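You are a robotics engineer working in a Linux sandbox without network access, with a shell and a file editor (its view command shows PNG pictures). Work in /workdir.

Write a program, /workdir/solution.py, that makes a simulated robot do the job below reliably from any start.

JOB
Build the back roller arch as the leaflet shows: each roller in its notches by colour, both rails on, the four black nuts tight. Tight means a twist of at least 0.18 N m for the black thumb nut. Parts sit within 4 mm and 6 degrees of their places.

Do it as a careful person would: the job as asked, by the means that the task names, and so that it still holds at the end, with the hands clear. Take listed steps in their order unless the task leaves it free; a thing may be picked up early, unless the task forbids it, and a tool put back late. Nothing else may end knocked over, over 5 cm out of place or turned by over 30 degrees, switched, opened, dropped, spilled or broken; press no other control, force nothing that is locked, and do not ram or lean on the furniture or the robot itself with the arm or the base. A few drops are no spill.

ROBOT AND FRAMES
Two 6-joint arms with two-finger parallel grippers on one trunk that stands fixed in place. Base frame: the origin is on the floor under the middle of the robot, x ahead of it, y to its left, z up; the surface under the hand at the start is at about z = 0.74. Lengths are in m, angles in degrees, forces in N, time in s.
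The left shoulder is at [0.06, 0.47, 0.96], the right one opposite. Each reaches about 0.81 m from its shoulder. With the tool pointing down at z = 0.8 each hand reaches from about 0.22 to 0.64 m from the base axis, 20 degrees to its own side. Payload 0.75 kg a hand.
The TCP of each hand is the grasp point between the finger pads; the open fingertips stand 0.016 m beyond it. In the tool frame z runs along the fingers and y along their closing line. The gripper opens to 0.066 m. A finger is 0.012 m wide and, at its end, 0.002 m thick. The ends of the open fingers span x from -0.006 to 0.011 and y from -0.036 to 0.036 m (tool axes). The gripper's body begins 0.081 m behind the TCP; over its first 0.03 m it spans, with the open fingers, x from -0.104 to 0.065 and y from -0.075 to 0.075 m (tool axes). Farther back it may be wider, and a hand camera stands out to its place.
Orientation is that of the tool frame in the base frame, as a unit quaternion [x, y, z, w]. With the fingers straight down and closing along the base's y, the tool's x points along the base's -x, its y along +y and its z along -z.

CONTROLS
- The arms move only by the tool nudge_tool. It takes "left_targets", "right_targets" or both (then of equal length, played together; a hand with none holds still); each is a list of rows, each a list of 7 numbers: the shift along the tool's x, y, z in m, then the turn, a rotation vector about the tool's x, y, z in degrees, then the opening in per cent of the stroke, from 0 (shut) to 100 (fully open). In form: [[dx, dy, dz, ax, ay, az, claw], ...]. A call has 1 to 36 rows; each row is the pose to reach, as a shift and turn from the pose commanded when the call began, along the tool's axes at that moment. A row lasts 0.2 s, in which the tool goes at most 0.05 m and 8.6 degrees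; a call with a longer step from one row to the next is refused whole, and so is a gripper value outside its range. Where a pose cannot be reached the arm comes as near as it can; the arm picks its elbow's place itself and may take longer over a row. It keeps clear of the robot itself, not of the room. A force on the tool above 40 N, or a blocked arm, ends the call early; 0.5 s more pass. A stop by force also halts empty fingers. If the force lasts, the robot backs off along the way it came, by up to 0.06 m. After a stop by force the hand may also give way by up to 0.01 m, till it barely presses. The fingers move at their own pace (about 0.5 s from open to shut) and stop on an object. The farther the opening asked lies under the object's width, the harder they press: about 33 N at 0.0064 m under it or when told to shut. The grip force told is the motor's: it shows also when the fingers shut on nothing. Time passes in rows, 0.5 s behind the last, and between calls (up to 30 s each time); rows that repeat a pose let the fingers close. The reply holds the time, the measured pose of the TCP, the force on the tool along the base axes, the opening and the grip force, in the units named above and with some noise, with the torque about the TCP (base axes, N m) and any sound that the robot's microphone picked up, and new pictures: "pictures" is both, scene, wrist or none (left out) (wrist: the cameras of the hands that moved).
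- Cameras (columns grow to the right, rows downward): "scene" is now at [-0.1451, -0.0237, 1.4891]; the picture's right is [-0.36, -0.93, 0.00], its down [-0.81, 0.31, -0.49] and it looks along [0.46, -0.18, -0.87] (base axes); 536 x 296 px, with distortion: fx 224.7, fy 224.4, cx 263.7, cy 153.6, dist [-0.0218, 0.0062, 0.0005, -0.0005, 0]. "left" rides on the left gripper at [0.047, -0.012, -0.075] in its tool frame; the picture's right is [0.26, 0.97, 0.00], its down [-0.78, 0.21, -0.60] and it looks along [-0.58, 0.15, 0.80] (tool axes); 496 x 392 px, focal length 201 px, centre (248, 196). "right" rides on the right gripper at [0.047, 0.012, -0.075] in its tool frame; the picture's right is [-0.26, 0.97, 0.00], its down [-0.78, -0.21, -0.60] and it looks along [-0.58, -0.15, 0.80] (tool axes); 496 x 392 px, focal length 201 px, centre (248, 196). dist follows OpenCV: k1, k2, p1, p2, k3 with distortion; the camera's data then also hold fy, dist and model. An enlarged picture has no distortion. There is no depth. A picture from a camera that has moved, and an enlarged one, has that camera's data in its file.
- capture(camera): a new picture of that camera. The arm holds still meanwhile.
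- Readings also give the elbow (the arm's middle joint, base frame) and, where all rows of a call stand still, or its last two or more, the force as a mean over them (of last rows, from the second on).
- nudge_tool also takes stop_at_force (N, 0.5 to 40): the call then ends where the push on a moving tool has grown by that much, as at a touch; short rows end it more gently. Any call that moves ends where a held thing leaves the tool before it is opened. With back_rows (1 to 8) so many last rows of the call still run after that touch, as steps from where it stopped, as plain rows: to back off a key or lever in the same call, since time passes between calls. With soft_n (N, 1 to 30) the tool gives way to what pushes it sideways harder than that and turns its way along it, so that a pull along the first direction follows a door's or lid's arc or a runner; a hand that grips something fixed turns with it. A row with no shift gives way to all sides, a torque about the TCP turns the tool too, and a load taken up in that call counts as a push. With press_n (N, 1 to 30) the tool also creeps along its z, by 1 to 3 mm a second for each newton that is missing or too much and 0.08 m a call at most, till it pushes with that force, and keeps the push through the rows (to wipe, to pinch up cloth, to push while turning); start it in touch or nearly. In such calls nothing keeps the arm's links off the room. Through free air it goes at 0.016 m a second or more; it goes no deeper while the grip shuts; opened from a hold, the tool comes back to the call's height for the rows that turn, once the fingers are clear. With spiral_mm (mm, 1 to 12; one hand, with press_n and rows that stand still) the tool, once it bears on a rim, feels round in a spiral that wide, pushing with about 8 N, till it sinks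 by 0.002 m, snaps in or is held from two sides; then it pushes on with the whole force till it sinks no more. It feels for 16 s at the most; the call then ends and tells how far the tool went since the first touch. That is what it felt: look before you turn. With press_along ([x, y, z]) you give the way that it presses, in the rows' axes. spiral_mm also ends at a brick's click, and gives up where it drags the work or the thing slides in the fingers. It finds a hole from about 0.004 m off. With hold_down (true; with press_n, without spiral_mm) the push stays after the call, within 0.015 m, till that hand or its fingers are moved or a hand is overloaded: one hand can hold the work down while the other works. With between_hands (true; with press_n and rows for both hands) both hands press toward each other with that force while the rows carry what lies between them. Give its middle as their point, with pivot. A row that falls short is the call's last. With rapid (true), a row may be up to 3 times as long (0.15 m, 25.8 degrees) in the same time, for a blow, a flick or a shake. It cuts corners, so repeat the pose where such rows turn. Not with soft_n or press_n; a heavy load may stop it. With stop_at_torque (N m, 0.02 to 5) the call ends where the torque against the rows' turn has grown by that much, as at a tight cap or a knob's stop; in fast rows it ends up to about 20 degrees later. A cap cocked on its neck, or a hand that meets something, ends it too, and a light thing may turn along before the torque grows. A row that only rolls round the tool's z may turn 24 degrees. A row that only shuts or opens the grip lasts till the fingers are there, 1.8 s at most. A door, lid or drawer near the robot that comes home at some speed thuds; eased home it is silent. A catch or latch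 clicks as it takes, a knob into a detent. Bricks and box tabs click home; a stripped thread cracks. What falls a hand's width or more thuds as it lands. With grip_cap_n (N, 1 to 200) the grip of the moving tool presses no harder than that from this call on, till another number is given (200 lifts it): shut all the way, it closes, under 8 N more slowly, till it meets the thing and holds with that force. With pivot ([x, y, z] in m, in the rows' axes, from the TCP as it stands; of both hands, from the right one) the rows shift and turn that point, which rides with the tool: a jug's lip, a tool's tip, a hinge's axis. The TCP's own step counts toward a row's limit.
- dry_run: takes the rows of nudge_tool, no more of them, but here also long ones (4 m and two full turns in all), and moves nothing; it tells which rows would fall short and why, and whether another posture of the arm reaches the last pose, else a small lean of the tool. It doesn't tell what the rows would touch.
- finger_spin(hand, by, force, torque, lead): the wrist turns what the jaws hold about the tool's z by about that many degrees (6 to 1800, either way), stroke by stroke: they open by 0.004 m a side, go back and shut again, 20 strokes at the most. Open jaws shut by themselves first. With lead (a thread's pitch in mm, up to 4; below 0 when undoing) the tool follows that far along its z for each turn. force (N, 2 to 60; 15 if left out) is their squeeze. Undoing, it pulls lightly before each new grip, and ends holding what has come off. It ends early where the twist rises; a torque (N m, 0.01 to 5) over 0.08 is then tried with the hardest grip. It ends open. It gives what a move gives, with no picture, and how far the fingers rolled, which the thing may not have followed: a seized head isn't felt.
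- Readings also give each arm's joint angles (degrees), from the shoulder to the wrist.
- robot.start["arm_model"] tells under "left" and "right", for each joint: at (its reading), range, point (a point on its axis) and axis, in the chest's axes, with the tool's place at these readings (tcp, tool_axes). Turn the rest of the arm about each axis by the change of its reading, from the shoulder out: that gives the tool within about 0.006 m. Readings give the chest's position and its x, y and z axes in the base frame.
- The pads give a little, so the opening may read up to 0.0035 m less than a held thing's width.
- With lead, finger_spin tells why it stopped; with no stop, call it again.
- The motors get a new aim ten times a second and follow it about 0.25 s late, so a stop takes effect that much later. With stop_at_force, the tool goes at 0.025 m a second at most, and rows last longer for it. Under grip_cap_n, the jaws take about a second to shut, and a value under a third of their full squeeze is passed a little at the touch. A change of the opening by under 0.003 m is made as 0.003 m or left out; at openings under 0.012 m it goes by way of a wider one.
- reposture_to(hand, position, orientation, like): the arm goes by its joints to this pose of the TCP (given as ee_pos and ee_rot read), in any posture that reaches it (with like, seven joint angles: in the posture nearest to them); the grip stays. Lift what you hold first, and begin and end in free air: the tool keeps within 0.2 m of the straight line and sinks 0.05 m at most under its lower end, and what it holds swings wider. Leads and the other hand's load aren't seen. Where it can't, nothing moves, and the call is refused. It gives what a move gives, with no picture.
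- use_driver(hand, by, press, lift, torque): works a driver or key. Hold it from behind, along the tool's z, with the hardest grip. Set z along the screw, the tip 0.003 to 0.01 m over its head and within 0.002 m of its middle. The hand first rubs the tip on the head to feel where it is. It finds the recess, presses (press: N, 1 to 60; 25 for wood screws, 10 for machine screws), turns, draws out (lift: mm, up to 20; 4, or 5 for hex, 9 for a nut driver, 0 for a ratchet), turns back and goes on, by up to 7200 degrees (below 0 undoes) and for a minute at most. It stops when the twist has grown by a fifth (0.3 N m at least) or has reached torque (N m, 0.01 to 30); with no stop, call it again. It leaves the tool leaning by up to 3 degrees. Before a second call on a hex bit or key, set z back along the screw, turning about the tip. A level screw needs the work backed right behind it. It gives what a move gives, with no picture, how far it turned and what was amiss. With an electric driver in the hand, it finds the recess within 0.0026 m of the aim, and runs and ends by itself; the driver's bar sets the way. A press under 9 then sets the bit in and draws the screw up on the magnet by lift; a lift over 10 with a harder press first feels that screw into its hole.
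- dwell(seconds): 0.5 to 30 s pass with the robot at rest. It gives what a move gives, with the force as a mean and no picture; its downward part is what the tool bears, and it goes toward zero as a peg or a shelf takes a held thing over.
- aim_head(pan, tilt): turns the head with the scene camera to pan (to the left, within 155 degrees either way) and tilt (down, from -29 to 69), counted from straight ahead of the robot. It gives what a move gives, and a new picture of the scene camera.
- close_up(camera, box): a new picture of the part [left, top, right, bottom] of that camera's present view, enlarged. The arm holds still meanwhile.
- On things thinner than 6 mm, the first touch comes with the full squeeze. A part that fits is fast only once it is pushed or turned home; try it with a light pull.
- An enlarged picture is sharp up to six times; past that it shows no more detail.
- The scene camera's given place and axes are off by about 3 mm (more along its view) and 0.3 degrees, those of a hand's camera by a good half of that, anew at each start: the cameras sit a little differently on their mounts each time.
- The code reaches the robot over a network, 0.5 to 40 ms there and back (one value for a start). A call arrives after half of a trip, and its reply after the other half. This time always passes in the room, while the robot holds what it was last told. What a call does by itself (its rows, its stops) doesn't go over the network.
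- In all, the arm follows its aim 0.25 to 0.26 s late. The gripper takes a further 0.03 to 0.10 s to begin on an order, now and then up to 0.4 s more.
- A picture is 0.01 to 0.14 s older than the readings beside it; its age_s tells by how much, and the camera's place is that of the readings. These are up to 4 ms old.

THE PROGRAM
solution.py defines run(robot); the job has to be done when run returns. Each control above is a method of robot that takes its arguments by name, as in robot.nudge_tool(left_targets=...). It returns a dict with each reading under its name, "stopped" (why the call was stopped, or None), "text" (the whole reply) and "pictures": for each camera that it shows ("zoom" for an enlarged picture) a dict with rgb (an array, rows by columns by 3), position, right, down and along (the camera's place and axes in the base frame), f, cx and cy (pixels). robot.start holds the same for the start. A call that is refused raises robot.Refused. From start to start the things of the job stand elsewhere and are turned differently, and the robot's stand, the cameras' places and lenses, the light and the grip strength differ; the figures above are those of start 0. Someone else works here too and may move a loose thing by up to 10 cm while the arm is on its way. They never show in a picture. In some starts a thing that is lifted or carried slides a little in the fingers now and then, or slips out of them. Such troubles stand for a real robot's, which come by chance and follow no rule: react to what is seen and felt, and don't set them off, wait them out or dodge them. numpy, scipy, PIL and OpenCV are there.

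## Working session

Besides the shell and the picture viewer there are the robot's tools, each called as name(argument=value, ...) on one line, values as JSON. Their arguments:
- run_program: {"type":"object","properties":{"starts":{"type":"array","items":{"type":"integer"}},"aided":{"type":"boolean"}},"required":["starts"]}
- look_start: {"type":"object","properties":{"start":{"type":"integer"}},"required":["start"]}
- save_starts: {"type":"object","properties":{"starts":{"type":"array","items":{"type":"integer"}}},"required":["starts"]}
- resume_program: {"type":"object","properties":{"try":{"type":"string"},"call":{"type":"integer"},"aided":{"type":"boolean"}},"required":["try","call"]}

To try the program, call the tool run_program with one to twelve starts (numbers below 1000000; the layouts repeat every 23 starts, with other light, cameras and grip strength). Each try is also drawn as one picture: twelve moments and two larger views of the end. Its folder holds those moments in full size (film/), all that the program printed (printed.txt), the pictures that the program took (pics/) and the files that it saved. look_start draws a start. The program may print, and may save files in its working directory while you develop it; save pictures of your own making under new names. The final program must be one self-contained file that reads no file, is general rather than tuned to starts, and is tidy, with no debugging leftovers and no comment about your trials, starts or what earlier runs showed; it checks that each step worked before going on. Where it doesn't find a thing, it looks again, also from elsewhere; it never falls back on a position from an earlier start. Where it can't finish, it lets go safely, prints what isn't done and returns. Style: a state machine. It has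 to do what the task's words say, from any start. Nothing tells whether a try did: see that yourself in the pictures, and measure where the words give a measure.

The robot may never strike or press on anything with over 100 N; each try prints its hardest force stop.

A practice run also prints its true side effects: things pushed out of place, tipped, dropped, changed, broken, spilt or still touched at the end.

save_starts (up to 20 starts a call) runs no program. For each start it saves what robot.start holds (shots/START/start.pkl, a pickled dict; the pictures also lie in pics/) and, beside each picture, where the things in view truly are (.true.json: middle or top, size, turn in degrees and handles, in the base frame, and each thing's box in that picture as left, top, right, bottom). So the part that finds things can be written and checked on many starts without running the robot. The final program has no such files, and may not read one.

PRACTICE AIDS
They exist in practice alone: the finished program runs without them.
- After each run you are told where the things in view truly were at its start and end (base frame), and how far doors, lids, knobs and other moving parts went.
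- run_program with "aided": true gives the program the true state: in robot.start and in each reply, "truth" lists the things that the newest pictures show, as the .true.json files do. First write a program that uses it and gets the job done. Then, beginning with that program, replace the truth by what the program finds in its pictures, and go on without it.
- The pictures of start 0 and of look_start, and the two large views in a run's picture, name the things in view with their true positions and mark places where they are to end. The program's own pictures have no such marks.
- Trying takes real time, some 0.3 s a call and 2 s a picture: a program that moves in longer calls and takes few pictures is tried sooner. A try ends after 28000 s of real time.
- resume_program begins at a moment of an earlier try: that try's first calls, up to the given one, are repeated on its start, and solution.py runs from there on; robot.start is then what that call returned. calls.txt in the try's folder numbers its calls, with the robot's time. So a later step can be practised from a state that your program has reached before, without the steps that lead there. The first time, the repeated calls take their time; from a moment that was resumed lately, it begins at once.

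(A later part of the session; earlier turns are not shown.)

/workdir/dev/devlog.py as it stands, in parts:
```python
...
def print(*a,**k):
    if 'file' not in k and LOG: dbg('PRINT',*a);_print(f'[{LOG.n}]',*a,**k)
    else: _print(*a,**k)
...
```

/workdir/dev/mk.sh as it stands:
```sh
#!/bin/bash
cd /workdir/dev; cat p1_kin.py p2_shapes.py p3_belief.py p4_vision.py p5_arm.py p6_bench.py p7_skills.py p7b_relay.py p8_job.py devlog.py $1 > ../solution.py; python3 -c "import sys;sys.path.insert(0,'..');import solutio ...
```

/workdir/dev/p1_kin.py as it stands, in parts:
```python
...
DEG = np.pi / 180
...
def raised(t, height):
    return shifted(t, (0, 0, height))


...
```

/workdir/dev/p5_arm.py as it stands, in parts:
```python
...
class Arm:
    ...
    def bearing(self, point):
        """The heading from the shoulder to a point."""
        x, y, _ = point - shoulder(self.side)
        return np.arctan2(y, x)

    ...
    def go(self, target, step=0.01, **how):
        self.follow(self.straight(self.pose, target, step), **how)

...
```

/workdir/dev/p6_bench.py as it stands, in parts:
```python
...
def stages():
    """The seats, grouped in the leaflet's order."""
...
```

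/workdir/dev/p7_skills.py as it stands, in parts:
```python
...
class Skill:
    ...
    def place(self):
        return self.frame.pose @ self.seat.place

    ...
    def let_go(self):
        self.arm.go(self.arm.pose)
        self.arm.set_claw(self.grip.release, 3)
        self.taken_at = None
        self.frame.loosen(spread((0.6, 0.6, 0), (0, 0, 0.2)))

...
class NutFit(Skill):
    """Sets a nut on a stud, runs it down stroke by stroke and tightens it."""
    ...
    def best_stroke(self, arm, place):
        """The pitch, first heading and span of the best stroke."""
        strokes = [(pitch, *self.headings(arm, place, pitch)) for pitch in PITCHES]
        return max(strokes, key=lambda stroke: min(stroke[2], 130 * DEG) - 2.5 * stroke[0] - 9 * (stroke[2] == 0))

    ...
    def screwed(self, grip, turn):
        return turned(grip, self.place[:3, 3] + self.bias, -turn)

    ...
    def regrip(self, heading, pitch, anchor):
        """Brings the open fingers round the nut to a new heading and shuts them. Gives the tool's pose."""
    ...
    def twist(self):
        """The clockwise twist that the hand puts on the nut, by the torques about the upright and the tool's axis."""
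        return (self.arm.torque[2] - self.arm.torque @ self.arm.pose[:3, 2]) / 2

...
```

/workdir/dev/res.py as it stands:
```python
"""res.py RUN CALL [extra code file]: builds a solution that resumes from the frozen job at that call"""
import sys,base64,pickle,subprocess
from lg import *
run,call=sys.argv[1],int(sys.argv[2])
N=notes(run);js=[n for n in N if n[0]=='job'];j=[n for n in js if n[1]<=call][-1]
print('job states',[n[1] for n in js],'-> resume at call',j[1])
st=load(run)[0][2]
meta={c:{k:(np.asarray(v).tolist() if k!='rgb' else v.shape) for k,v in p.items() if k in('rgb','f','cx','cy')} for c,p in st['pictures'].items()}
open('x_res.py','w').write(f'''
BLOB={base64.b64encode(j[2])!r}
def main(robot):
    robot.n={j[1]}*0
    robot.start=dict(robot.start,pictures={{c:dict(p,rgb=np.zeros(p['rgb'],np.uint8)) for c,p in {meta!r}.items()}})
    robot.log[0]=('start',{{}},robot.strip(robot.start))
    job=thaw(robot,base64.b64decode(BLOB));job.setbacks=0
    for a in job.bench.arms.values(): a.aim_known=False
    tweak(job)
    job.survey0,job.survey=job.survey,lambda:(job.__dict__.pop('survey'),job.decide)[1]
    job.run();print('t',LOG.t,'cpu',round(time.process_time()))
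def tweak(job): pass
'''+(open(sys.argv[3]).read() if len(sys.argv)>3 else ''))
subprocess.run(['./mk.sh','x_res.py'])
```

```bash
cd /workdir/dev; cat > x_t.py <<'E'
def tweak(job):
    def undo():
        b=job.bench
        for seat in b.stages[-1]:
            s=NutFit(b);s.seat,s.part,s.grip=seat,seat.part,s.GRIPS[0]
            strokes=[(s.best_stroke(arm,s.place),arm) for arm in b.arms.values()]
            (pitch,first,span),s.arm=max(strokes,key=lambda way:way[0][2]-way[0][0])
            s.arm.go(raised(s.arm.pose,.04))
            g=s.regrip(np.clip(s.arm.bearing(s.place[:3,3])-30*DEG,first-span,first),pitch,s.place[:3,3]);seen=[]
            for turn in np.arange(2,50,2)*DEG:
                s.arm.go(s.screwed(g,-turn),.03);seen.append(s.twist())
            print(seat.name,round(pitch/DEG),np.round(np.array(seen)*100).astype(int))
            s.let_go();s.arm.go(raised(s.arm.pose,.03))
    job.decide=undo
E
python3 res.py 024_start59 9999 x_t.py
```

```text
job states [8, 24, 40, 57, 84, 108, 132, 153, 172, 197, 210, 226, 269, 318, 462, 617, 780, 920] -> resume at call 920
```

resume_program(try="024_start59", call=920)

```text
start 59: the program ran to its end; ended at 2320 s after 137 calls; force stops 0; side effects: none; picture: runs/025_start59/film.png
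truly, at the start (base frame, m): roller frame middle [0.576, -0.021, 0.771], turned -80.0 degrees; beige roller middle [0.38, -0.009, 0.768], turned -93.0 degrees; teal roller middle [0.371, -0.177, 0.768], turned -93.0 degrees; black roller middle [0.386, 0.102, 0.768], turned -93.0 degrees; black roller middle [0.374, -0.121, 0.768], turned -93.0 degrees; teal roller middle [0.383, 0.047, 0.768], turned -93.0 degrees; beige roller middle [0.377, -0.065, 0.768], turned -93.0 degrees; curved keeper rail middle [0.536, 0.219, 0.765], turned 0.0 degrees; curved keeper rail middle [0.488, -0.242, 0.765], turned -1.0 degrees; black thumb nut middle [0.412, 0.262, 0.747], turned 166.0 degrees; black thumb nut middle [0.544, 0.264, 0.747], turned -119.0 degrees; black thumb nut middle [0.559, -0.339, 0.747], turned -26.0 degrees; black thumb nut middle [0.4, -0.301, 0.747], turned 161.0 degrees; ribbed roller rest middle [0.378, -0.037, 0.745], turned -93.0 degrees; blue plug middle [0.335, -0.418, 0.747], turned -90.0 degrees; yellow plug middle [0.37, -0.418, 0.747], turned -90.0 degrees
truly, at the end (base frame, m): roller frame middle [0.469, 0.0, 0.771], turned -87.0 degrees; beige roller middle [0.465, 0.12, 0.767], turned -88.0 degrees; teal roller middle [0.47, -0.072, 0.784], turned -88.0 degrees; black roller middle [0.469, 0.024, 0.793], turned -88.0 degrees; black roller middle [0.47, -0.024, 0.793], turned -88.0 degrees; teal roller middle [0.465, 0.072, 0.784], turned -88.0 degrees; beige roller middle [0.476, -0.12, 0.767], turned -88.0 degrees; curved keeper rail middle [0.525, 0.003, 0.785], turned -87.0 degrees; curved keeper rail middle [0.413, -0.002, 0.785], turned 93.0 degrees; black thumb nut middle [0.406, 0.163, 0.776], turned -132.0 degrees;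 black thumb nut middle [0.518, 0.167, 0.776], turned -94.0 degrees; black thumb nut middle [0.533, -0.162, 0.776], turned 33.0 degrees; black thumb nut middle [0.421, -0.167, 0.776], turned -111.0 degrees; ribbed roller rest middle [0.357, -0.04, 0.745], turned -88.0 degrees; green plug middle [0.405, -0.418, 0.747], turned -90.0 degrees; orange plug middle [0.44, -0.418, 0.747], turned -90.0 degrees
[31] far left nut 0 [-20 -24 -20 -19 -19 -17 -11  -8  -8  -7  -6 -11  -1  -3  -9 -15 -18 -20 -23 -17 -16 -11 -11 -10]
[66] far right nut 0 [-29 -23 -21 -18 -23 -15 -10 -14 -12  -8  -4  -7  -2  -4 -18 -17 -18 -19 -17 -18 -16 -12 -11  -6]
[100] near left nut 0 [ -4 -10 -13 -17 -15 -31 -27 -25 -22 -13 -13 -10 -11  -9  -3  -2  -7  -1  -2  -5  -1   0  -4   7]
[134] near right nut 0 [-17 -23 -21 -21 -27 -25 -19 -13 -11  -9 -13 -11  -7  -4  -8  -6   0  -6  -2  -5   1  -2  -2   1]
[137] t 2319.9 cpu 8
```

```bash
cd /workdir/dev; ls; cat mk.sh; wc -l p*.py devlog.py; ls ../runs | tail -5
```

```text
an3.py
an4.py
an5.py
an6.py
an7.py
an8.py
an9.py
base0.py
col.py
col2.py
ctl.pkl
ctl.py
ctl2.pkl
ctl3.pkl
d.sh
devlog.py
drops.py
e1.py
e10.py
e2.py
e3.py
e4.py
e5.py
e6.py
e7.py
e8.py
e9.py
e_ctl.py
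e_peek.py
e_rol.py
ed.py
edit1.py
edit2.py
edit3.py
edit4.py
edit5.py
edit6.py
fing.py
fing2.py
fit1.pkl
fit1.py
fit2.py
fit3.py
geo0.py
kin_test.py
lg.py
mk.sh
mock.py
offplan.py
old
p1_kin.py
p2_shapes.py
p3_belief.py
p4_vision.py
p5_arm.py
p6_bench.py
p7_skills.py
p7b_relay.py
p8_job.py
prof.py
q.py
q1.py
q2.py
q3.py
q4.py
q5.py
q6.py
q7.py
q8.py
q9.py
res.py
t1.py
t2.py
t3.py
t4.py
t5.py
vt.py
vt2.py
vt3.py
vt4.py
x_res.py
x_t.py
#!/bin/bash
cd /workdir/dev; cat p1_kin.py p2_shapes.py p3_belief.py p4_vision.py p5_arm.py p6_bench.py p7_skills.py p7b_relay.py p8_job.py devlog.py $1 > ../solution.py; python3 -c "import sys;sys.path.insert(0,'..');import solution"
   194 p1_kin.py
   240 p2_shapes.py
    91 p3_belief.py
   269 p4_vision.py
   204 p5_arm.py
   305 p6_bench.py
   600 p7_skills.py
    73 p7b_relay.py
   119 p8_job.py
    10 prof.py
   113 devlog.py
  2218 total
024_start61
024_start62
024_start64
024_start68
025_start59
```

```bash
cd /workdir/dev; cat p7_skills.py
```

```text
# ---------------------------------------------------------------- handling

PITCHES = np.arange(0, 41, 5) * DEG
SPINS = [pose(turn=(0, 0, turn)) for turn in np.arange(0, 360, 15) * DEG]

# The tool's pose in a part's axes, a cost, the part's width there, and the openings to come and to leave with.
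Grip = namedtuple("Grip", "tool cost width opening release")
# An arm and a grip, with the tool's poses in the axes of the part as it lies and of the seat.
Way = namedtuple("Way", "cost arm grip part taking seat placing")


def effort(arm, *tools):
    """What it costs an arm to work at these poses."""
    return 4 * arm.strain(*tools, *(raised(tool, 0.05) for tool in tools))


def aligned(tool, held, place, axis):
    """The pose next to this one at which the held part has its origin and one axis as the place has them."""
    has, wanted = (tool @ held.mean)[:3, axis], place[:3, axis]
    tool = pose(turn=np.cross(has, wanted) * np.sign(has @ wanted)) @ tool
    return shifted(tool, place[:3, 3] - (tool @ held.mean)[:3, 3])


class Skill:
    """What the steps share: choosing a way, picking a part up, following it in the fingers and letting it go."""
    GRIPS, GUISES = [], []  # the guises are the turns after which the part looks the same
    DETOUR, DEAREST = 6, 25

    def __init__(self, bench):
        self.bench, self.frame = bench, bench.frame
        self.way = self.arm = self.grip = self.part = self.seat = self.taken_at = None
        self.drift = np.zeros(3)

    @property
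    def place(self):
        return self.frame.pose @ self.seat.place

    def handling(self, arm, grip, place, opening, *ignored):
        """The cost of the easiest way to hold a part at this place, and the tool's pose in the place's axes."""
        options = []
        for guise in self.GUISES:
            tool = place @ guise @ grip.tool
            lean, aside = np.pi - tilt_of(tool), wrap(yaw_of(tool @ pose(turn=DOWN)) - arm.bearing(place[:3, 3]))
            if lean < 60 * DEG:
                options.append((effort(arm, tool) + 1.5 * lean + 0.3 * aside ** 2, guise @ grip.tool))
        best = np.inf, None
        for cost, tool in sorted(options, key=lambda option: option[0]):
            if cost < best[0]:
                best = min(best, (cost + self.bench.clash(place @ tool, opening, *ignored), tool), key=lambda way: way[0])
        return best

    def placing(self, arm, grip, seat):
        return self.handling(arm, grip, self.frame.pose @ seat.place, grip.release)

    def ways(self, parts, seats):
        """All ways that cost little more than the seat would from the best place to take the part."""
        ways, floors, failures = [], {}, self.bench.failures
        for arm, grip in itertools.product(self.bench.arms.values(), self.GRIPS):
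            takings = [self.handling(arm, grip, part.pose, grip.opening, part) for part in parts]
            for seat in seats:
                cost, placing = self.placing(arm, grip, seat)
                cost += grip.cost + seat.cost + failures[seat.name, arm, id(grip)]
                floors[seat] = min(floors.get(seat, np.inf), cost)
                ways += [Way(cost + more + failures[part, arm, id(grip)] + 4 * apart(part.pose, self.frame.pose @ seat.place),
                             arm, grip, part, taking, seat, placing) for part, (more, taking) in zip(parts, takings)]
        return [way for way in ways if way.cost < floors[way.seat] + self.DETOUR + 10 * way.part.relays]

    def plan(self, parts, seats):
        """Pairs the parts with the seats and gives the way for the easiest pair."""
        best = {}
        for way in sorted(self.ways(parts, seats), key=lambda way: way.cost):
            if way.cost < self.DEAREST:
                best.setdefault((parts.index(way.part), seats.index(way.seat)), way)
        costs = np.full((len(parts), len(seats)), 100.0)
        for pair, way in best.items():
            costs[pair] = way.cost
        paired = [best[pair] for pair in zip(*linear_sum_assignment(costs)) if pair in best]
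        for part in parts:
            part.awkward = not paired
        self.way = way = cheapest(paired, "next place")
        self.arm, self.grip, self.part, self.seat = way.arm, way.grip, way.part, way.seat
        return way

    def sight(self):
        """Makes sure that the part still lies where the hand is heading."""
        if not self.bench.track(self.bench.look(self.arm), self.part, STILL, NUDGED[self.part.shape]) > GONE:
            self.lose("is not where it was")

    def grasp(self, taking):
        """Shuts the fingers on the part with the tool at this pose in the part's axes."""
        arm, part = self.arm, self.part
        self.bench.park(self.bench.other(arm))
        arm.claw, near = self.grip.opening, backed(taking, 0.035)
        arm.travel(raised(part.pose @ near, 0.05))
        self.sight()
        arm.go(part.pose @ near)
        self.sight()
        arm.settle(part.pose @ near, 1 * MM)
        arm.go(part.pose @ taking)
        self.bench.track(self.bench.look(arm), part, STILL, NUDGED[part.shape])
        arm.settle(part.pose @ taking, 1.5 * MM, 3)
        arm.set_claw(0, 4)
        self.check_grip()

    def pick(self, taking):
        arm, part = self.arm, self.part
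        self.grasp(taking)
        self.taken_at, pads = arm.pose, arm.pose @ PINCH
        between = inv(pads) @ part.pose
        between[1, 3] -= (between @ taking @ PINCH)[1, 3]
        part.put(pads @ between, spread((2, 0.25, 2), (1.5, 3, 1.5), inv(between)), arm)

    def holds(self):
        least, most = self.grip.width
        return least < self.arm.gap < most

    def check_grip(self):
        if not self.holds():
            self.lose("is not between the fingers")

    def lose(self, how):
        self.part.lose()
        raise Trouble(f"the {self.part.name} {how}")

    def follow_held(self, views):
        """Follows the part as it may have slid between the pads."""
        self.check_grip()
        pads = inv(self.part.mean) @ PINCH
        slides = [spread((s, 0.05 * s, s), (0.3 * s, s, 0.3 * s), pads) for s in (0.2, 2.5, 8)]
        if self.bench.track(views, self.part, *slides) < SURE:
            raise Trouble(f"the {self.part.name} has swung round in the fingers")

    def watch(self):
        self.follow_held(self.bench.look(self.arm))

    def lift(self, height):
        self.arm.go(raised(self.arm.pose, height))
        self.watch()

    def carry(self, *stops):
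        """Takes the held part by these poses to the last one, no higher than the things on the way need."""
        arm, shape = self.arm, self.part.shape
        load = np.vstack([apply(self.part.mean, np.vstack([shape.corners, shape.spots])), fingers(OPEN / 2).probes[::7]])
        for z in np.arange(max(arm.pose[2, 3], stops[-1][2, 3]), CLEAR_Z + 0.05, 0.01).tolist() + [CLEAR_Z + 0.05]:
            way = [arm.above(tool, z) for tool in (arm.pose, *stops)]
            tools = [blend(a, b, share) for a, b in zip(way, way[1:]) for share in np.linspace(0, 1, 25)]
            if self.bench.clearance(np.vstack([apply(tool, load) for tool in tools]), self.part) > 0.014:
                break
        arm.go_by(way + [stops[-1]], 0.02)
        self.watch()

    def note_drift(self, miss, went_on):
        """Keeps count of how far the hand strays sideways on its way down to a stud, for the next try."""
        self.drift = np.clip(self.drift + miss, -2.5 * MM, 2.5 * MM) * (1, 1, 0) * (not went_on)

    def let_go(self):
        self.arm.go(self.arm.pose)
        self.arm.set_claw(self.grip.release, 3)
        self.taken_at = None
        self.frame.loosen(spread((0.6, 0.6, 0), (0, 0, 0.2)))

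    def withdraw(self):
        back = backed(self.arm.pose, 0.03)
        self.arm.go_by([back, raised(back, 0.02)], 0.009)

    def leave_seated(self):
        self.part.put(self.place, IN_SEAT[self.part.shape], self.frame)
        self.seat.part, self.seat.done = self.part, True

    def abandon(self):
        """Notes that this way has failed, and puts what is still in the hand back where it was taken."""
        if self.way:
            self.bench.failures.update((what, self.arm, id(self.grip)) for what in (self.part, self.seat.name))
        back, self.taken_at = self.taken_at, None
        if back is not None and self.part.parent is self.arm and self.holds():
            self.arm.travel(raised(back, 0.03), 0.02)
            self.arm.go(back, 0.005)


class FrameShift(Skill):
    """Slides the empty frame by its near wall to where both arms reach its studs well."""

    def best_place(self):
        bench, now = self.bench, self.frame.pose
        rest = grid((-32, 0, 32), (-62, 62), [0]) * MM
        things = [(apply(part.pose, rest if part.shape is ROLLER else part.shape.spots),
                   0.007 if part.shape is ROLLER else 0.026) for part in bench.parts[1:] if part.found]
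        points = np.concatenate([some[:, 0] + 1j * some[:, 1] for some, _ in things])
        firsts = np.cumsum([0] + [len(some) for some, _ in things[:-1]])
        steps = grid(np.arange(-0.14, 0.001, 0.004), np.arange(-0.06, 0.061, 0.006), np.arange(-22, 23, 2) * DEG)

        def placed(share):
            moved = steps * share + (now[0, 3], now[1, 3], yaw_of(now))
            return moved[:, :1] + 1j * moved[:, 1:2], np.exp(1j * moved[:, 2:])

        def clearance(middle, way):
            local = (points - middle) / way
            return np.minimum.reduceat(np.hypot(np.maximum(np.abs(local.real) - FRAME.LENGTH * MM, 0),
                                                np.maximum(np.abs(local.imag) - FRAME.OUTER * MM, 0)), firsts, axis=1)

        least = np.minimum([margin for _, margin in things], clearance(*placed(0))[0] - 0.002)
        free = np.all([(clearance(*placed(share)) >= least).all(1) for share in (0.25, 0.5, 0.75, 1)], axis=0)
        middle, way = placed(1)
        far_studs = middle + way * (np.array([1, -1]) * FRAME.STUD[0] - 1j * FRAME.STUD[1]) * MM
        reaches = np.abs(far_studs - [complex(*shoulder(side)[:2]) for side in SIDES])
        moves = np.linalg.norm(steps * (1, 1, 0.18), axis=1)
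        costs = np.maximum(reaches, 0.57).max(1) + 0.3 * reaches.mean(1) + 0.1 * moves + 0.1 * np.abs(way.real[:, 0])
        best = np.argmin(np.where(free, costs, np.inf))
        if costs[best] < costs[np.argmin(moves)] - 0.008:
            return flat(middle[best, 0].real, middle[best, 0].imag, np.angle(way[best, 0]))
        return None

    def work(self):
        goal, self.part = self.best_place(), self.frame
        if goal is None:
            return
        options = []
        for arm, u, pitch in itertools.product(self.bench.arms.values(), (0, 48, 96), PITCHES):
            point = np.array([u * SIDES[arm.side], FRAME.STUD[1], FRAME.FLAT + arc(u) - 8]) * MM
            tool = tool_pose(point, np.pi * (arm.side == "left"), pitch)
            options.append((effort(arm, self.frame.pose @ tool, goal @ tool) + 2 * pitch + u / 96, arm, tool))
        cost, self.arm, tool = cheapest(options, "frame")
        self.grip = Grip(tool, cost, (0.0127, 0.0187), 0.034, 0.024)
        self.pick(tool)
        try:
            self.arm.go(goal @ inv(self.frame.mean), 0.008)
            self.follow_held([self.bench.hand_view(self.arm)])
            self.arm.go(goal @ inv(self.frame.mean), 0.004)
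            self.let_go()
        finally:
            now = self.frame.pose
            self.frame.put(flat(now[0, 3], now[1, 3], yaw_of(now)), ON_TABLE[FRAME])
        self.withdraw()
        self.sight()


class EndDraw(Skill):
    """Draws an end of the loaded frame nearer by its near stud, for the work at its far stud."""
    GRIPS = [Grip(tool_pose((0, 0, 0), 0, pitch), 0, (0.0015, 0.009), 0.02, 0.02) for pitch in PITCHES]
    GUISES = SPINS
    EASY_REACH = 0.59
    LIMIT = 0.042  # from the stud to where the rollers lay; the empty rest has then given way by 0.016

    def stud(self, arm, v):
        return pose(np.array([SIDES[arm.side] * FRAME.STUD[0], v * FRAME.STUD[1], FRAME.STUD_TOP - 6]) * MM)

    def wanted(self, arm):
        """How far this arm's end is to come."""
        far, near = (self.frame.pose @ self.stud(arm, v) for v in (-1, 1))
        excess = np.linalg.norm((far[:3, 3] - shoulder(arm.side))[:2]) - self.EASY_REACH
        homes = sorted((part.home for part in self.bench.rollers), key=lambda home: apart(home, near))
        room = near[0, 3] - np.median([home[0, 3] for home in homes[:3]]) - self.LIMIT
        return min(1.3 * excess, room, 0.06)

    def work(self):
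        self.arm = arm = max(self.bench.arms.values(), key=self.wanted)
        stud, self.part = self.stud(arm, 1), self.frame
        _, tool, self.grip = cheapest([(*self.handling(arm, grip, self.frame.pose @ stud, grip.opening), grip)
                                       for grip in self.GRIPS], "near stud")
        self.grasp(stud @ tool)
        start, other_end = arm.pose, apply(self.frame.pose, (-stud[0, 3], 0, 0))
        arm.go(shifted(start, self.wanted(arm) * self.frame.pose[:3, 1]), 0.003)
        self.let_go()
        way = (arm.pose - start)[:3, 3] @ self.frame.pose[:3, 1]
        self.frame.mean = turned(self.frame.pose, other_end, way / (2 * stud[0, 3]))
        self.frame.loosen(NUDGED[FRAME])
        self.withdraw()
        self.sight()


class RollerFit(Skill):
    """Carries a roller by its waist, or else by a ball, and lowers its axle into a pair of notches."""
    GRIPS = [Grip(backed(tool_pose((0, 0, 0), np.pi / 2, pitch), -0.004), abs(pitch - 5 * DEG), (0.018, 0.032),
                  0.040, 0.037) for pitch in PITCHES[:4]]
    GRIPS += [Grip(tool_pose((0, -ROLLER.BALL_AT * MM, 0), np.pi / 2, pitch), 4, (0.038, 0.046), 0.053, 0.048)
              for pitch in PITCHES[1::2]]
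    GUISES = [end @ pose(turn=(0, roll, 0)) for end in (pose(), HALF_TURN) for roll in np.arange(-42, 43, 7) * DEG]

    def over_seat(self, height):
        return raised(aligned(self.place @ self.way.placing, self.part, self.place, 1), height)

    def reconsider(self):
        """Chooses the hand's lean at the seat anew for the way the roller has come to sit in the fingers."""
        tool = self.grip.tool @ inv(self.place @ self.way.placing) @ self.over_seat(0)
        _, placing = cheapest([self.placing(self.arm, self.grip._replace(tool=tool), self.seat)], self.seat.name)
        self.way = self.way._replace(placing=placing)

    def axle_misses(self):
        """How far the axle is from its seat in each notch (frame axes)."""
        now = inv(self.place) @ self.part.pose
        ends = np.outer((1, -1), (0, FRAME.STUD[1] * MM, 0))
        return apply(now, ends * np.sign(now[1, 1])) - ends

    def in_notches(self, aside, along, above):
        misses = self.axle_misses()
        return (np.abs(misses[:, :2]) < (aside, along)).all() and (misses[:, 2] < above).all()

    def lower(self):
        """Gives whether the axle went down into both notches."""
        for _ in range(3):
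            self.arm.go(self.over_seat(0.019), 0.008)
            self.arm.settle(self.over_seat(0.019), 1 * MM)
            self.watch()
            if np.abs(self.axle_misses()[:, :2]).max() < 1.8 * MM:
                break
        self.seat.tried = True
        for height in (0.005, 0.006, 0.008):
            self.arm.go(self.over_seat(0.001), 0.005)
            self.watch()
            if self.in_notches(0.003, 0.004, height):
                return True
        return False

    def work(self, seats):
        self.pick(self.plan(self.bench.spares(seats[0]), seats).taking)
        self.lift(0.05)
        self.reconsider()
        self.carry(self.over_seat(0.045))
        if not any(self.lower() for _ in range(3)):
            raise Trouble(f"the {self.part.name} does not go into its notches")
        self.let_go()
        self.part.put(self.place, IN_SEAT[ROLLER])
        self.withdraw()
        views = self.bench.look(self.arm)
        self.part.put(self.place, IN_SEAT[ROLLER], self.frame)
        quality = self.bench.track(views, self.part, STILL, spread(7, (7, 0, 7)))
        if not quality > SURE or not self.in_notches(0.0045, 0.0065, 0.008):
            self.lose("is not in its notches")
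        self.leave_seated()


class RailFit(Skill):
    """Holds a rail near one end and threads it on two studs, far end first, while the other hand watches."""
    GRIPS = [Grip(tool_pose(np.array([146, 0, arc(146) + 5.5]) * MM, np.pi, pitch), 2 * abs(pitch - 25 * DEG),
                  (0.012, 0.018), 0.036, 0.022) for pitch in PITCHES[1:7]]
    GUISES = [pose(), HALF_TURN]
    STUD = (FRAME.STUD_TOP - FRAME.FLAT) * MM

    @staticmethod
    def end_for(arm):
        """The turn that points a seat's x toward the end that this arm holds."""
        return HALF_TURN if arm.side == "right" else pose()

    def placing(self, arm, grip, seat):
        tool = self.end_for(arm) @ grip.tool
        return 3 * effort(arm, self.frame.pose @ seat.place @ tool), tool

    def lengthwise(self):
        return self.place @ self.end_for(self.arm)

    def over_seat(self, far, near):
        """The tool's pose with the rail's two holes so high above their seats."""
        slope = np.arcsin((far - near) / (2 * RAIL.HOLE * MM))
        return self.lengthwise() @ pose((0, 0, (far + near) / 2), (0, slope, 0)) @ inv(self.part.mean)

    def hole_misses(self):
        """How far the far and the near hole are from their seats."""
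        holes = np.outer((-1, 1), (RAIL.HOLE * MM, 0, 0))
        return apply(inv(self.lengthwise()) @ self.part.pose, holes) - holes

    def far_stud(self):
        return apply(self.lengthwise(), (-RAIL.HOLE * MM, 0, self.STUD))

    def swing_round(self, target):
        """Turns the rail where it is clear of the leaflet, then carries it to the target."""
        start = self.arm.pose
        nearer = min((start, target), key=lambda tool: tool[0, 3])[:3, 3] - (0.015, 0, 0)
        self.carry(pose(nearer, start[:3, :3]), pose(nearer, target[:3, :3]), target)

    def bring_watcher(self):
        self.watcher, options = self.bench.other(self.arm), []
        for aside, pitch in itertools.product(np.arange(-60, 61, 15) * DEG, PITCHES[5:]):
            tool = backed(tool_pose(self.far_stud(), yaw_of(self.lengthwise()) + aside, pitch), 0.085)
            options.append((effort(self.watcher, tool) + abs(aside) + 2 * abs(pitch - 30 * DEG), tool))
        self.watcher.claw = OPEN
        self.watcher.travel(cheapest(options, "far stud")[1])

    def watch_both(self, close=False):
        views = self.bench.look(self.arm, self.watcher)
        self.follow_held(views + ([self.bench.hand_view(self.watcher, self.far_stud())] if close else []))

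    def line_up(self, hole, far, near):
        """Hovers till that hole is over its stud."""
        for _ in range(5):
            self.arm.go(self.over_seat(far, near), 0.004)
            self.watch_both(close=hole == 0)
            if np.linalg.norm(self.hole_misses()[hole, :2]) < 1 * MM:
                break

    def press_on(self, hole, far, near):
        """Lowers the rail and gives whether that hole went over its stud."""
        self.arm.go(shifted(self.over_seat(far, near), -self.drift), 0.004)
        self.watch_both()
        miss = self.hole_misses()[hole]
        went_on = miss[2] < self.STUD - 3 * MM and np.linalg.norm(miss[:2]) < 2.5 * MM
        self.note_drift(0.5 * self.lengthwise()[:3, :3] @ miss, went_on)
        return went_on

    def thread(self):
        """Gives whether both holes went over their studs."""
        self.arm.go(self.over_seat(0.029, 0.034), 0.005)
        self.watch_both()
        self.line_up(0, 0.024, 0.030)
        self.seat.tried = True
        if not self.press_on(0, 0.012, 0.026):
            return False
        for _ in range(3):
            self.line_up(1, 0.009, 0.024)
            if self.press_on(1, 0.006, 0.011):
                return self.press_on(0, 0.002, 0.003)
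        return False

    def work(self, seats):
        way = self.plan(self.bench.spares(seats[0]), seats)
        self.part.put(self.part.pose @ way.taking @ inv(way.grip.tool), ON_TABLE[RAIL])
        self.pick(way.grip.tool)
        self.lift(0.03)
        self.swing_round(self.over_seat(0.05, 0.055))
        self.bring_watcher()
        self.watch_both(close=True)
        if not any(self.thread() for _ in range(5)):
            raise Trouble("the rail does not go over the studs")
        self.let_go()
        self.part.put(self.place, IN_SEAT[RAIL])
        self.withdraw()
        views = self.bench.look(self.arm, self.watcher)
        self.part.put(self.place, IN_SEAT[RAIL], self.frame)
        if not self.bench.track(views, self.part, STILL) > SURE:
            self.lose("does not lie on its wall")
        self.leave_seated()


class NutFit(Skill):
    """Sets a nut on a stud, runs it down stroke by stroke and tightens it."""
    GRIPS = [Grip(tool_pose((0, 0, 0.011), 0, pitch), 0, (0.0215, 0.0275), 0.042, 0.034) for pitch in PITCHES]
    GUISES = SPINS
    STUD = (FRAME.STUD_TOP - FRAME.FLAT - RAIL.THICK) * MM
    LEAD, TIGHT = 1 * MM, 0.28
    bias = np.zeros(3)  # how far off the stud the hand turns, against the frame's creeping

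    def knob_grip(self, place, heading, pitch):
        """Holds the knob so high that the open fingertips pass over the rail's rise."""
        return tool_pose(apply(place, (0, 0, 0.0118 + 0.003 * np.sin(pitch))), heading, pitch)

    def headings(self, arm, place, pitch):
        """The range of headings through which an arm can turn a nut at this place, from the highest down."""
        middle = arm.bearing(place[:3, 3])

        def fine(turn):
            tool = self.knob_grip(place, middle + turn, pitch)
            return arm.strain(tool) < 0.33 and self.bench.clearance(apply(tool, GRIPPER_BODY)) > 5 * MM

        ends = [list(itertools.takewhile(fine, way * np.arange(0, 111, 5) * DEG)) for way in (1, -1)]
        return (middle + ends[0][-1], ends[0][-1] - ends[1][-1]) if ends[0] else (middle, 0)

    def best_stroke(self, arm, place):
        """The pitch, first heading and span of the best stroke."""
        strokes = [(pitch, *self.headings(arm, place, pitch)) for pitch in PITCHES]
        return max(strokes, key=lambda stroke: min(stroke[2], 130 * DEG) - 2.5 * stroke[0] - 9 * (stroke[2] == 0))

    def placing(self, arm, grip, seat):
        place, pitch = self.frame.pose @ seat.place, PITCHES[[other is grip for other in self.GRIPS]][0]
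        first, span = self.headings(arm, place, pitch)
        span = min(span, 120 * DEG)
        first = min(first, arm.bearing(place[:3, 3]) + span / 2)
        return 2 / span + pitch if span else np.inf, (inv(place) @ self.knob_grip(place, first, pitch), span)

    def over_stud(self, height):
        return raised(aligned(self.place @ self.first_grip, self.part, self.place, 2), self.STUD + height)

    def miss(self):
        return (inv(self.place) @ self.part.pose)[:3, 3]

    def lower(self):
        """Gives whether the nut went over the stud's end."""
        for _ in range(4):
            self.arm.go(self.over_stud(0.003), 0.004)
            self.arm.settle(self.over_stud(0.003), 0.5 * MM, 5)
            self.watch()
            if np.linalg.norm(self.miss()[:2]) < 0.9 * MM:
                break
        self.seat.tried = True
        self.arm.go(shifted(self.over_stud(-0.006), -self.drift), 0.002)
        self.arm.go(self.arm.pose, press=3)
        self.watch()
        went_on = self.miss()[2] < self.STUD - 4.8 * MM and np.linalg.norm(self.miss()[:2]) < 2.5 * MM
        self.note_drift(0.7 * (self.part.pose - self.place)[:3, 3], went_on)
        return went_on

    def start(self, seats):
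        way = self.plan(self.bench.spares(seats[0]), seats)
        self.first_grip, span = way.placing
        self.pick(way.taking)
        self.lift(0.03)
        self.follow_held([self.bench.hand_view(self.arm, apply(self.part.pose, (0, 0, 0.01)))])
        self.carry(self.over_stud(0.02))
        self.arm.go(self.over_stud(0.009))
        self.watch()
        if not any(self.lower() for _ in range(5)):
            raise Trouble("the nut does not go onto the stud")
        grip, height = self.over_stud(self.miss()[2] - self.STUD), self.miss()[2]
        self.part.put(raised(self.place, height), spread((0.2, 0.2, 1), 0.3), self.frame)
        self.seat.part = self.part
        self.stroke(grip, span)
        self.let_go()

    def screwed(self, grip, turn):
        return turned(grip, self.place[:3, 3] + self.bias, -turn)

    def stroke(self, grip, span):
        """Turns the nut clockwise from this grip. Gives whether the twist rose on the way."""
        rate = (4 if span < 121 * DEG else 7.3) * DEG
        tools = [self.screwed(grip, span * share) for share in eased(span / rate)]
        tools = itertools.takewhile(lambda tool: np.isfinite(self.arm.strain(tool)), tools)
        path = [self.arm.reach(tool) for tool in tools] or [self.arm.q]
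        try:
            self.arm.follow(path, press=1, stop_at_torque=0.15)
        except Stopped as stop:
            if "torque" not in str(stop):
                raise
            return True
        finally:
            done = abs(wrap(yaw_of(self.arm.pose @ inv(grip)) + span / 2) - span / 2)
            self.part.mean = raised(self.part.mean, -min(self.LEAD * done / (2 * np.pi), max(self.miss()[2], 0)))
        return False

    def regrip(self, heading, pitch, anchor):
        """Brings the open fingers round the nut to a new heading and shuts them. Gives the tool's pose."""
        arm = self.arm
        grip = self.knob_grip(self.part.pose, heading, pitch)
        if apart(arm.pose, grip) < 0.03:
            middle = arm.bearing(self.place[:3, 3])
            now = middle + wrap(yaw_of(arm.pose @ pose(turn=DOWN)) - middle)
            lean = np.arccos(np.clip(-(arm.pose @ PINCH)[2, 2], -1, 1))
            shares = eased(np.hypot(heading - now, 2 * (pitch - lean)) / (7.5 * DEG))
            arm.follow([arm.reach(self.knob_grip(self.part.pose, now + (heading - now) * share,
                                                 lean + (pitch - lean) * share)) for share in shares])
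        else:
            self.bench.park(self.bench.other(arm))
            arm.claw = self.grip.release
            arm.travel(raised(grip, 0.03))
            self.bench.look(arm)
            arm.go(self.knob_grip(self.part.pose, heading, pitch))
        self.part.put(raised(self.place, max(self.miss()[2], 0)), spread((0.2, 0.2, 0.5), 0.3), self.frame)
        self.bench.look(arm)
        self.bias = np.clip(0.3 * (anchor - self.place[:3, 3]), -1.5 * MM, 1.5 * MM) * (1, 1, 0)
        grip = shifted(self.knob_grip(self.part.pose, heading, pitch), self.bias)
        arm.settle(grip, 1 * MM, 4)
        arm.set_claw(0, 3)
        if not self.holds():
            self.seat.part = None
            self.lose("is not on its stud")
        return grip

    def twist(self):
        """The clockwise twist that the hand puts on the nut, by the torques about the upright and the tool's axis."""
        return (self.arm.torque[2] - self.arm.torque @ self.arm.pose[:3, 2]) / 2

    def tighten(self, grip, span):
        """Turns on in small steps. Gives whether the twist came to that of a tight nut."""
        seen = []
        for turn in np.arange(5 * DEG, min(span, 70 * DEG), 3.5 * DEG):
            self.arm.go(self.screwed(grip, turn), 0.03, press=1)
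            seen.append(self.twist())
            if len(seen) > 1 and np.mean(seen[-2:]) > self.TIGHT:
                break
        say('tighten', np.round(np.array(seen) * 100).astype(int))
        return max(np.convolve(seen, (0.5, 0.5))) > 0.8 * self.TIGHT

    def screw(self, seat):
        self.seat, self.part, self.grip = seat, seat.part, self.GRIPS[0]
        strokes = [(self.best_stroke(arm, self.place), arm) for arm in self.bench.arms.values()]
        (pitch, first, span), self.arm = max(strokes, key=lambda way: way[0][2] - way[0][0])
        say('stroke', self.arm.side, pitch / DEG, first / DEG, span / DEG)
        if span == 0:
            raise Trouble(f"no way to turn the {seat.name}")
        anchor, resists, tight = self.place[:3, 3], False, False
        middle = self.arm.bearing(anchor)
        for _ in range(int(10 * 2 * np.pi / min(span, 120 * DEG))):
            used = min(span, (220 if self.miss()[2] > 1.6 * MM else 120) * DEG)
            grip = self.regrip(np.clip(middle + used / 2, first - span + used, first), pitch, anchor)
            if resists and self.miss()[2] < 1.5 * MM:
                tight, resists = self.tighten(grip, used), False
            else:
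                resists = self.stroke(grip, used)
                if resists: say('resists', self.miss() * 1000)
            self.let_go()
            if tight:
                self.leave_seated()
                self.arm.go(raised(self.arm.pose, 0.03))
                return
        raise Trouble(f"the {seat.name} does not come tight")

    def work(self, seats):
        self.seat = next((seat for seat in seats if seat.part), None)
        if not self.seat:
            self.start(seats)
        self.screw(self.seat)
```

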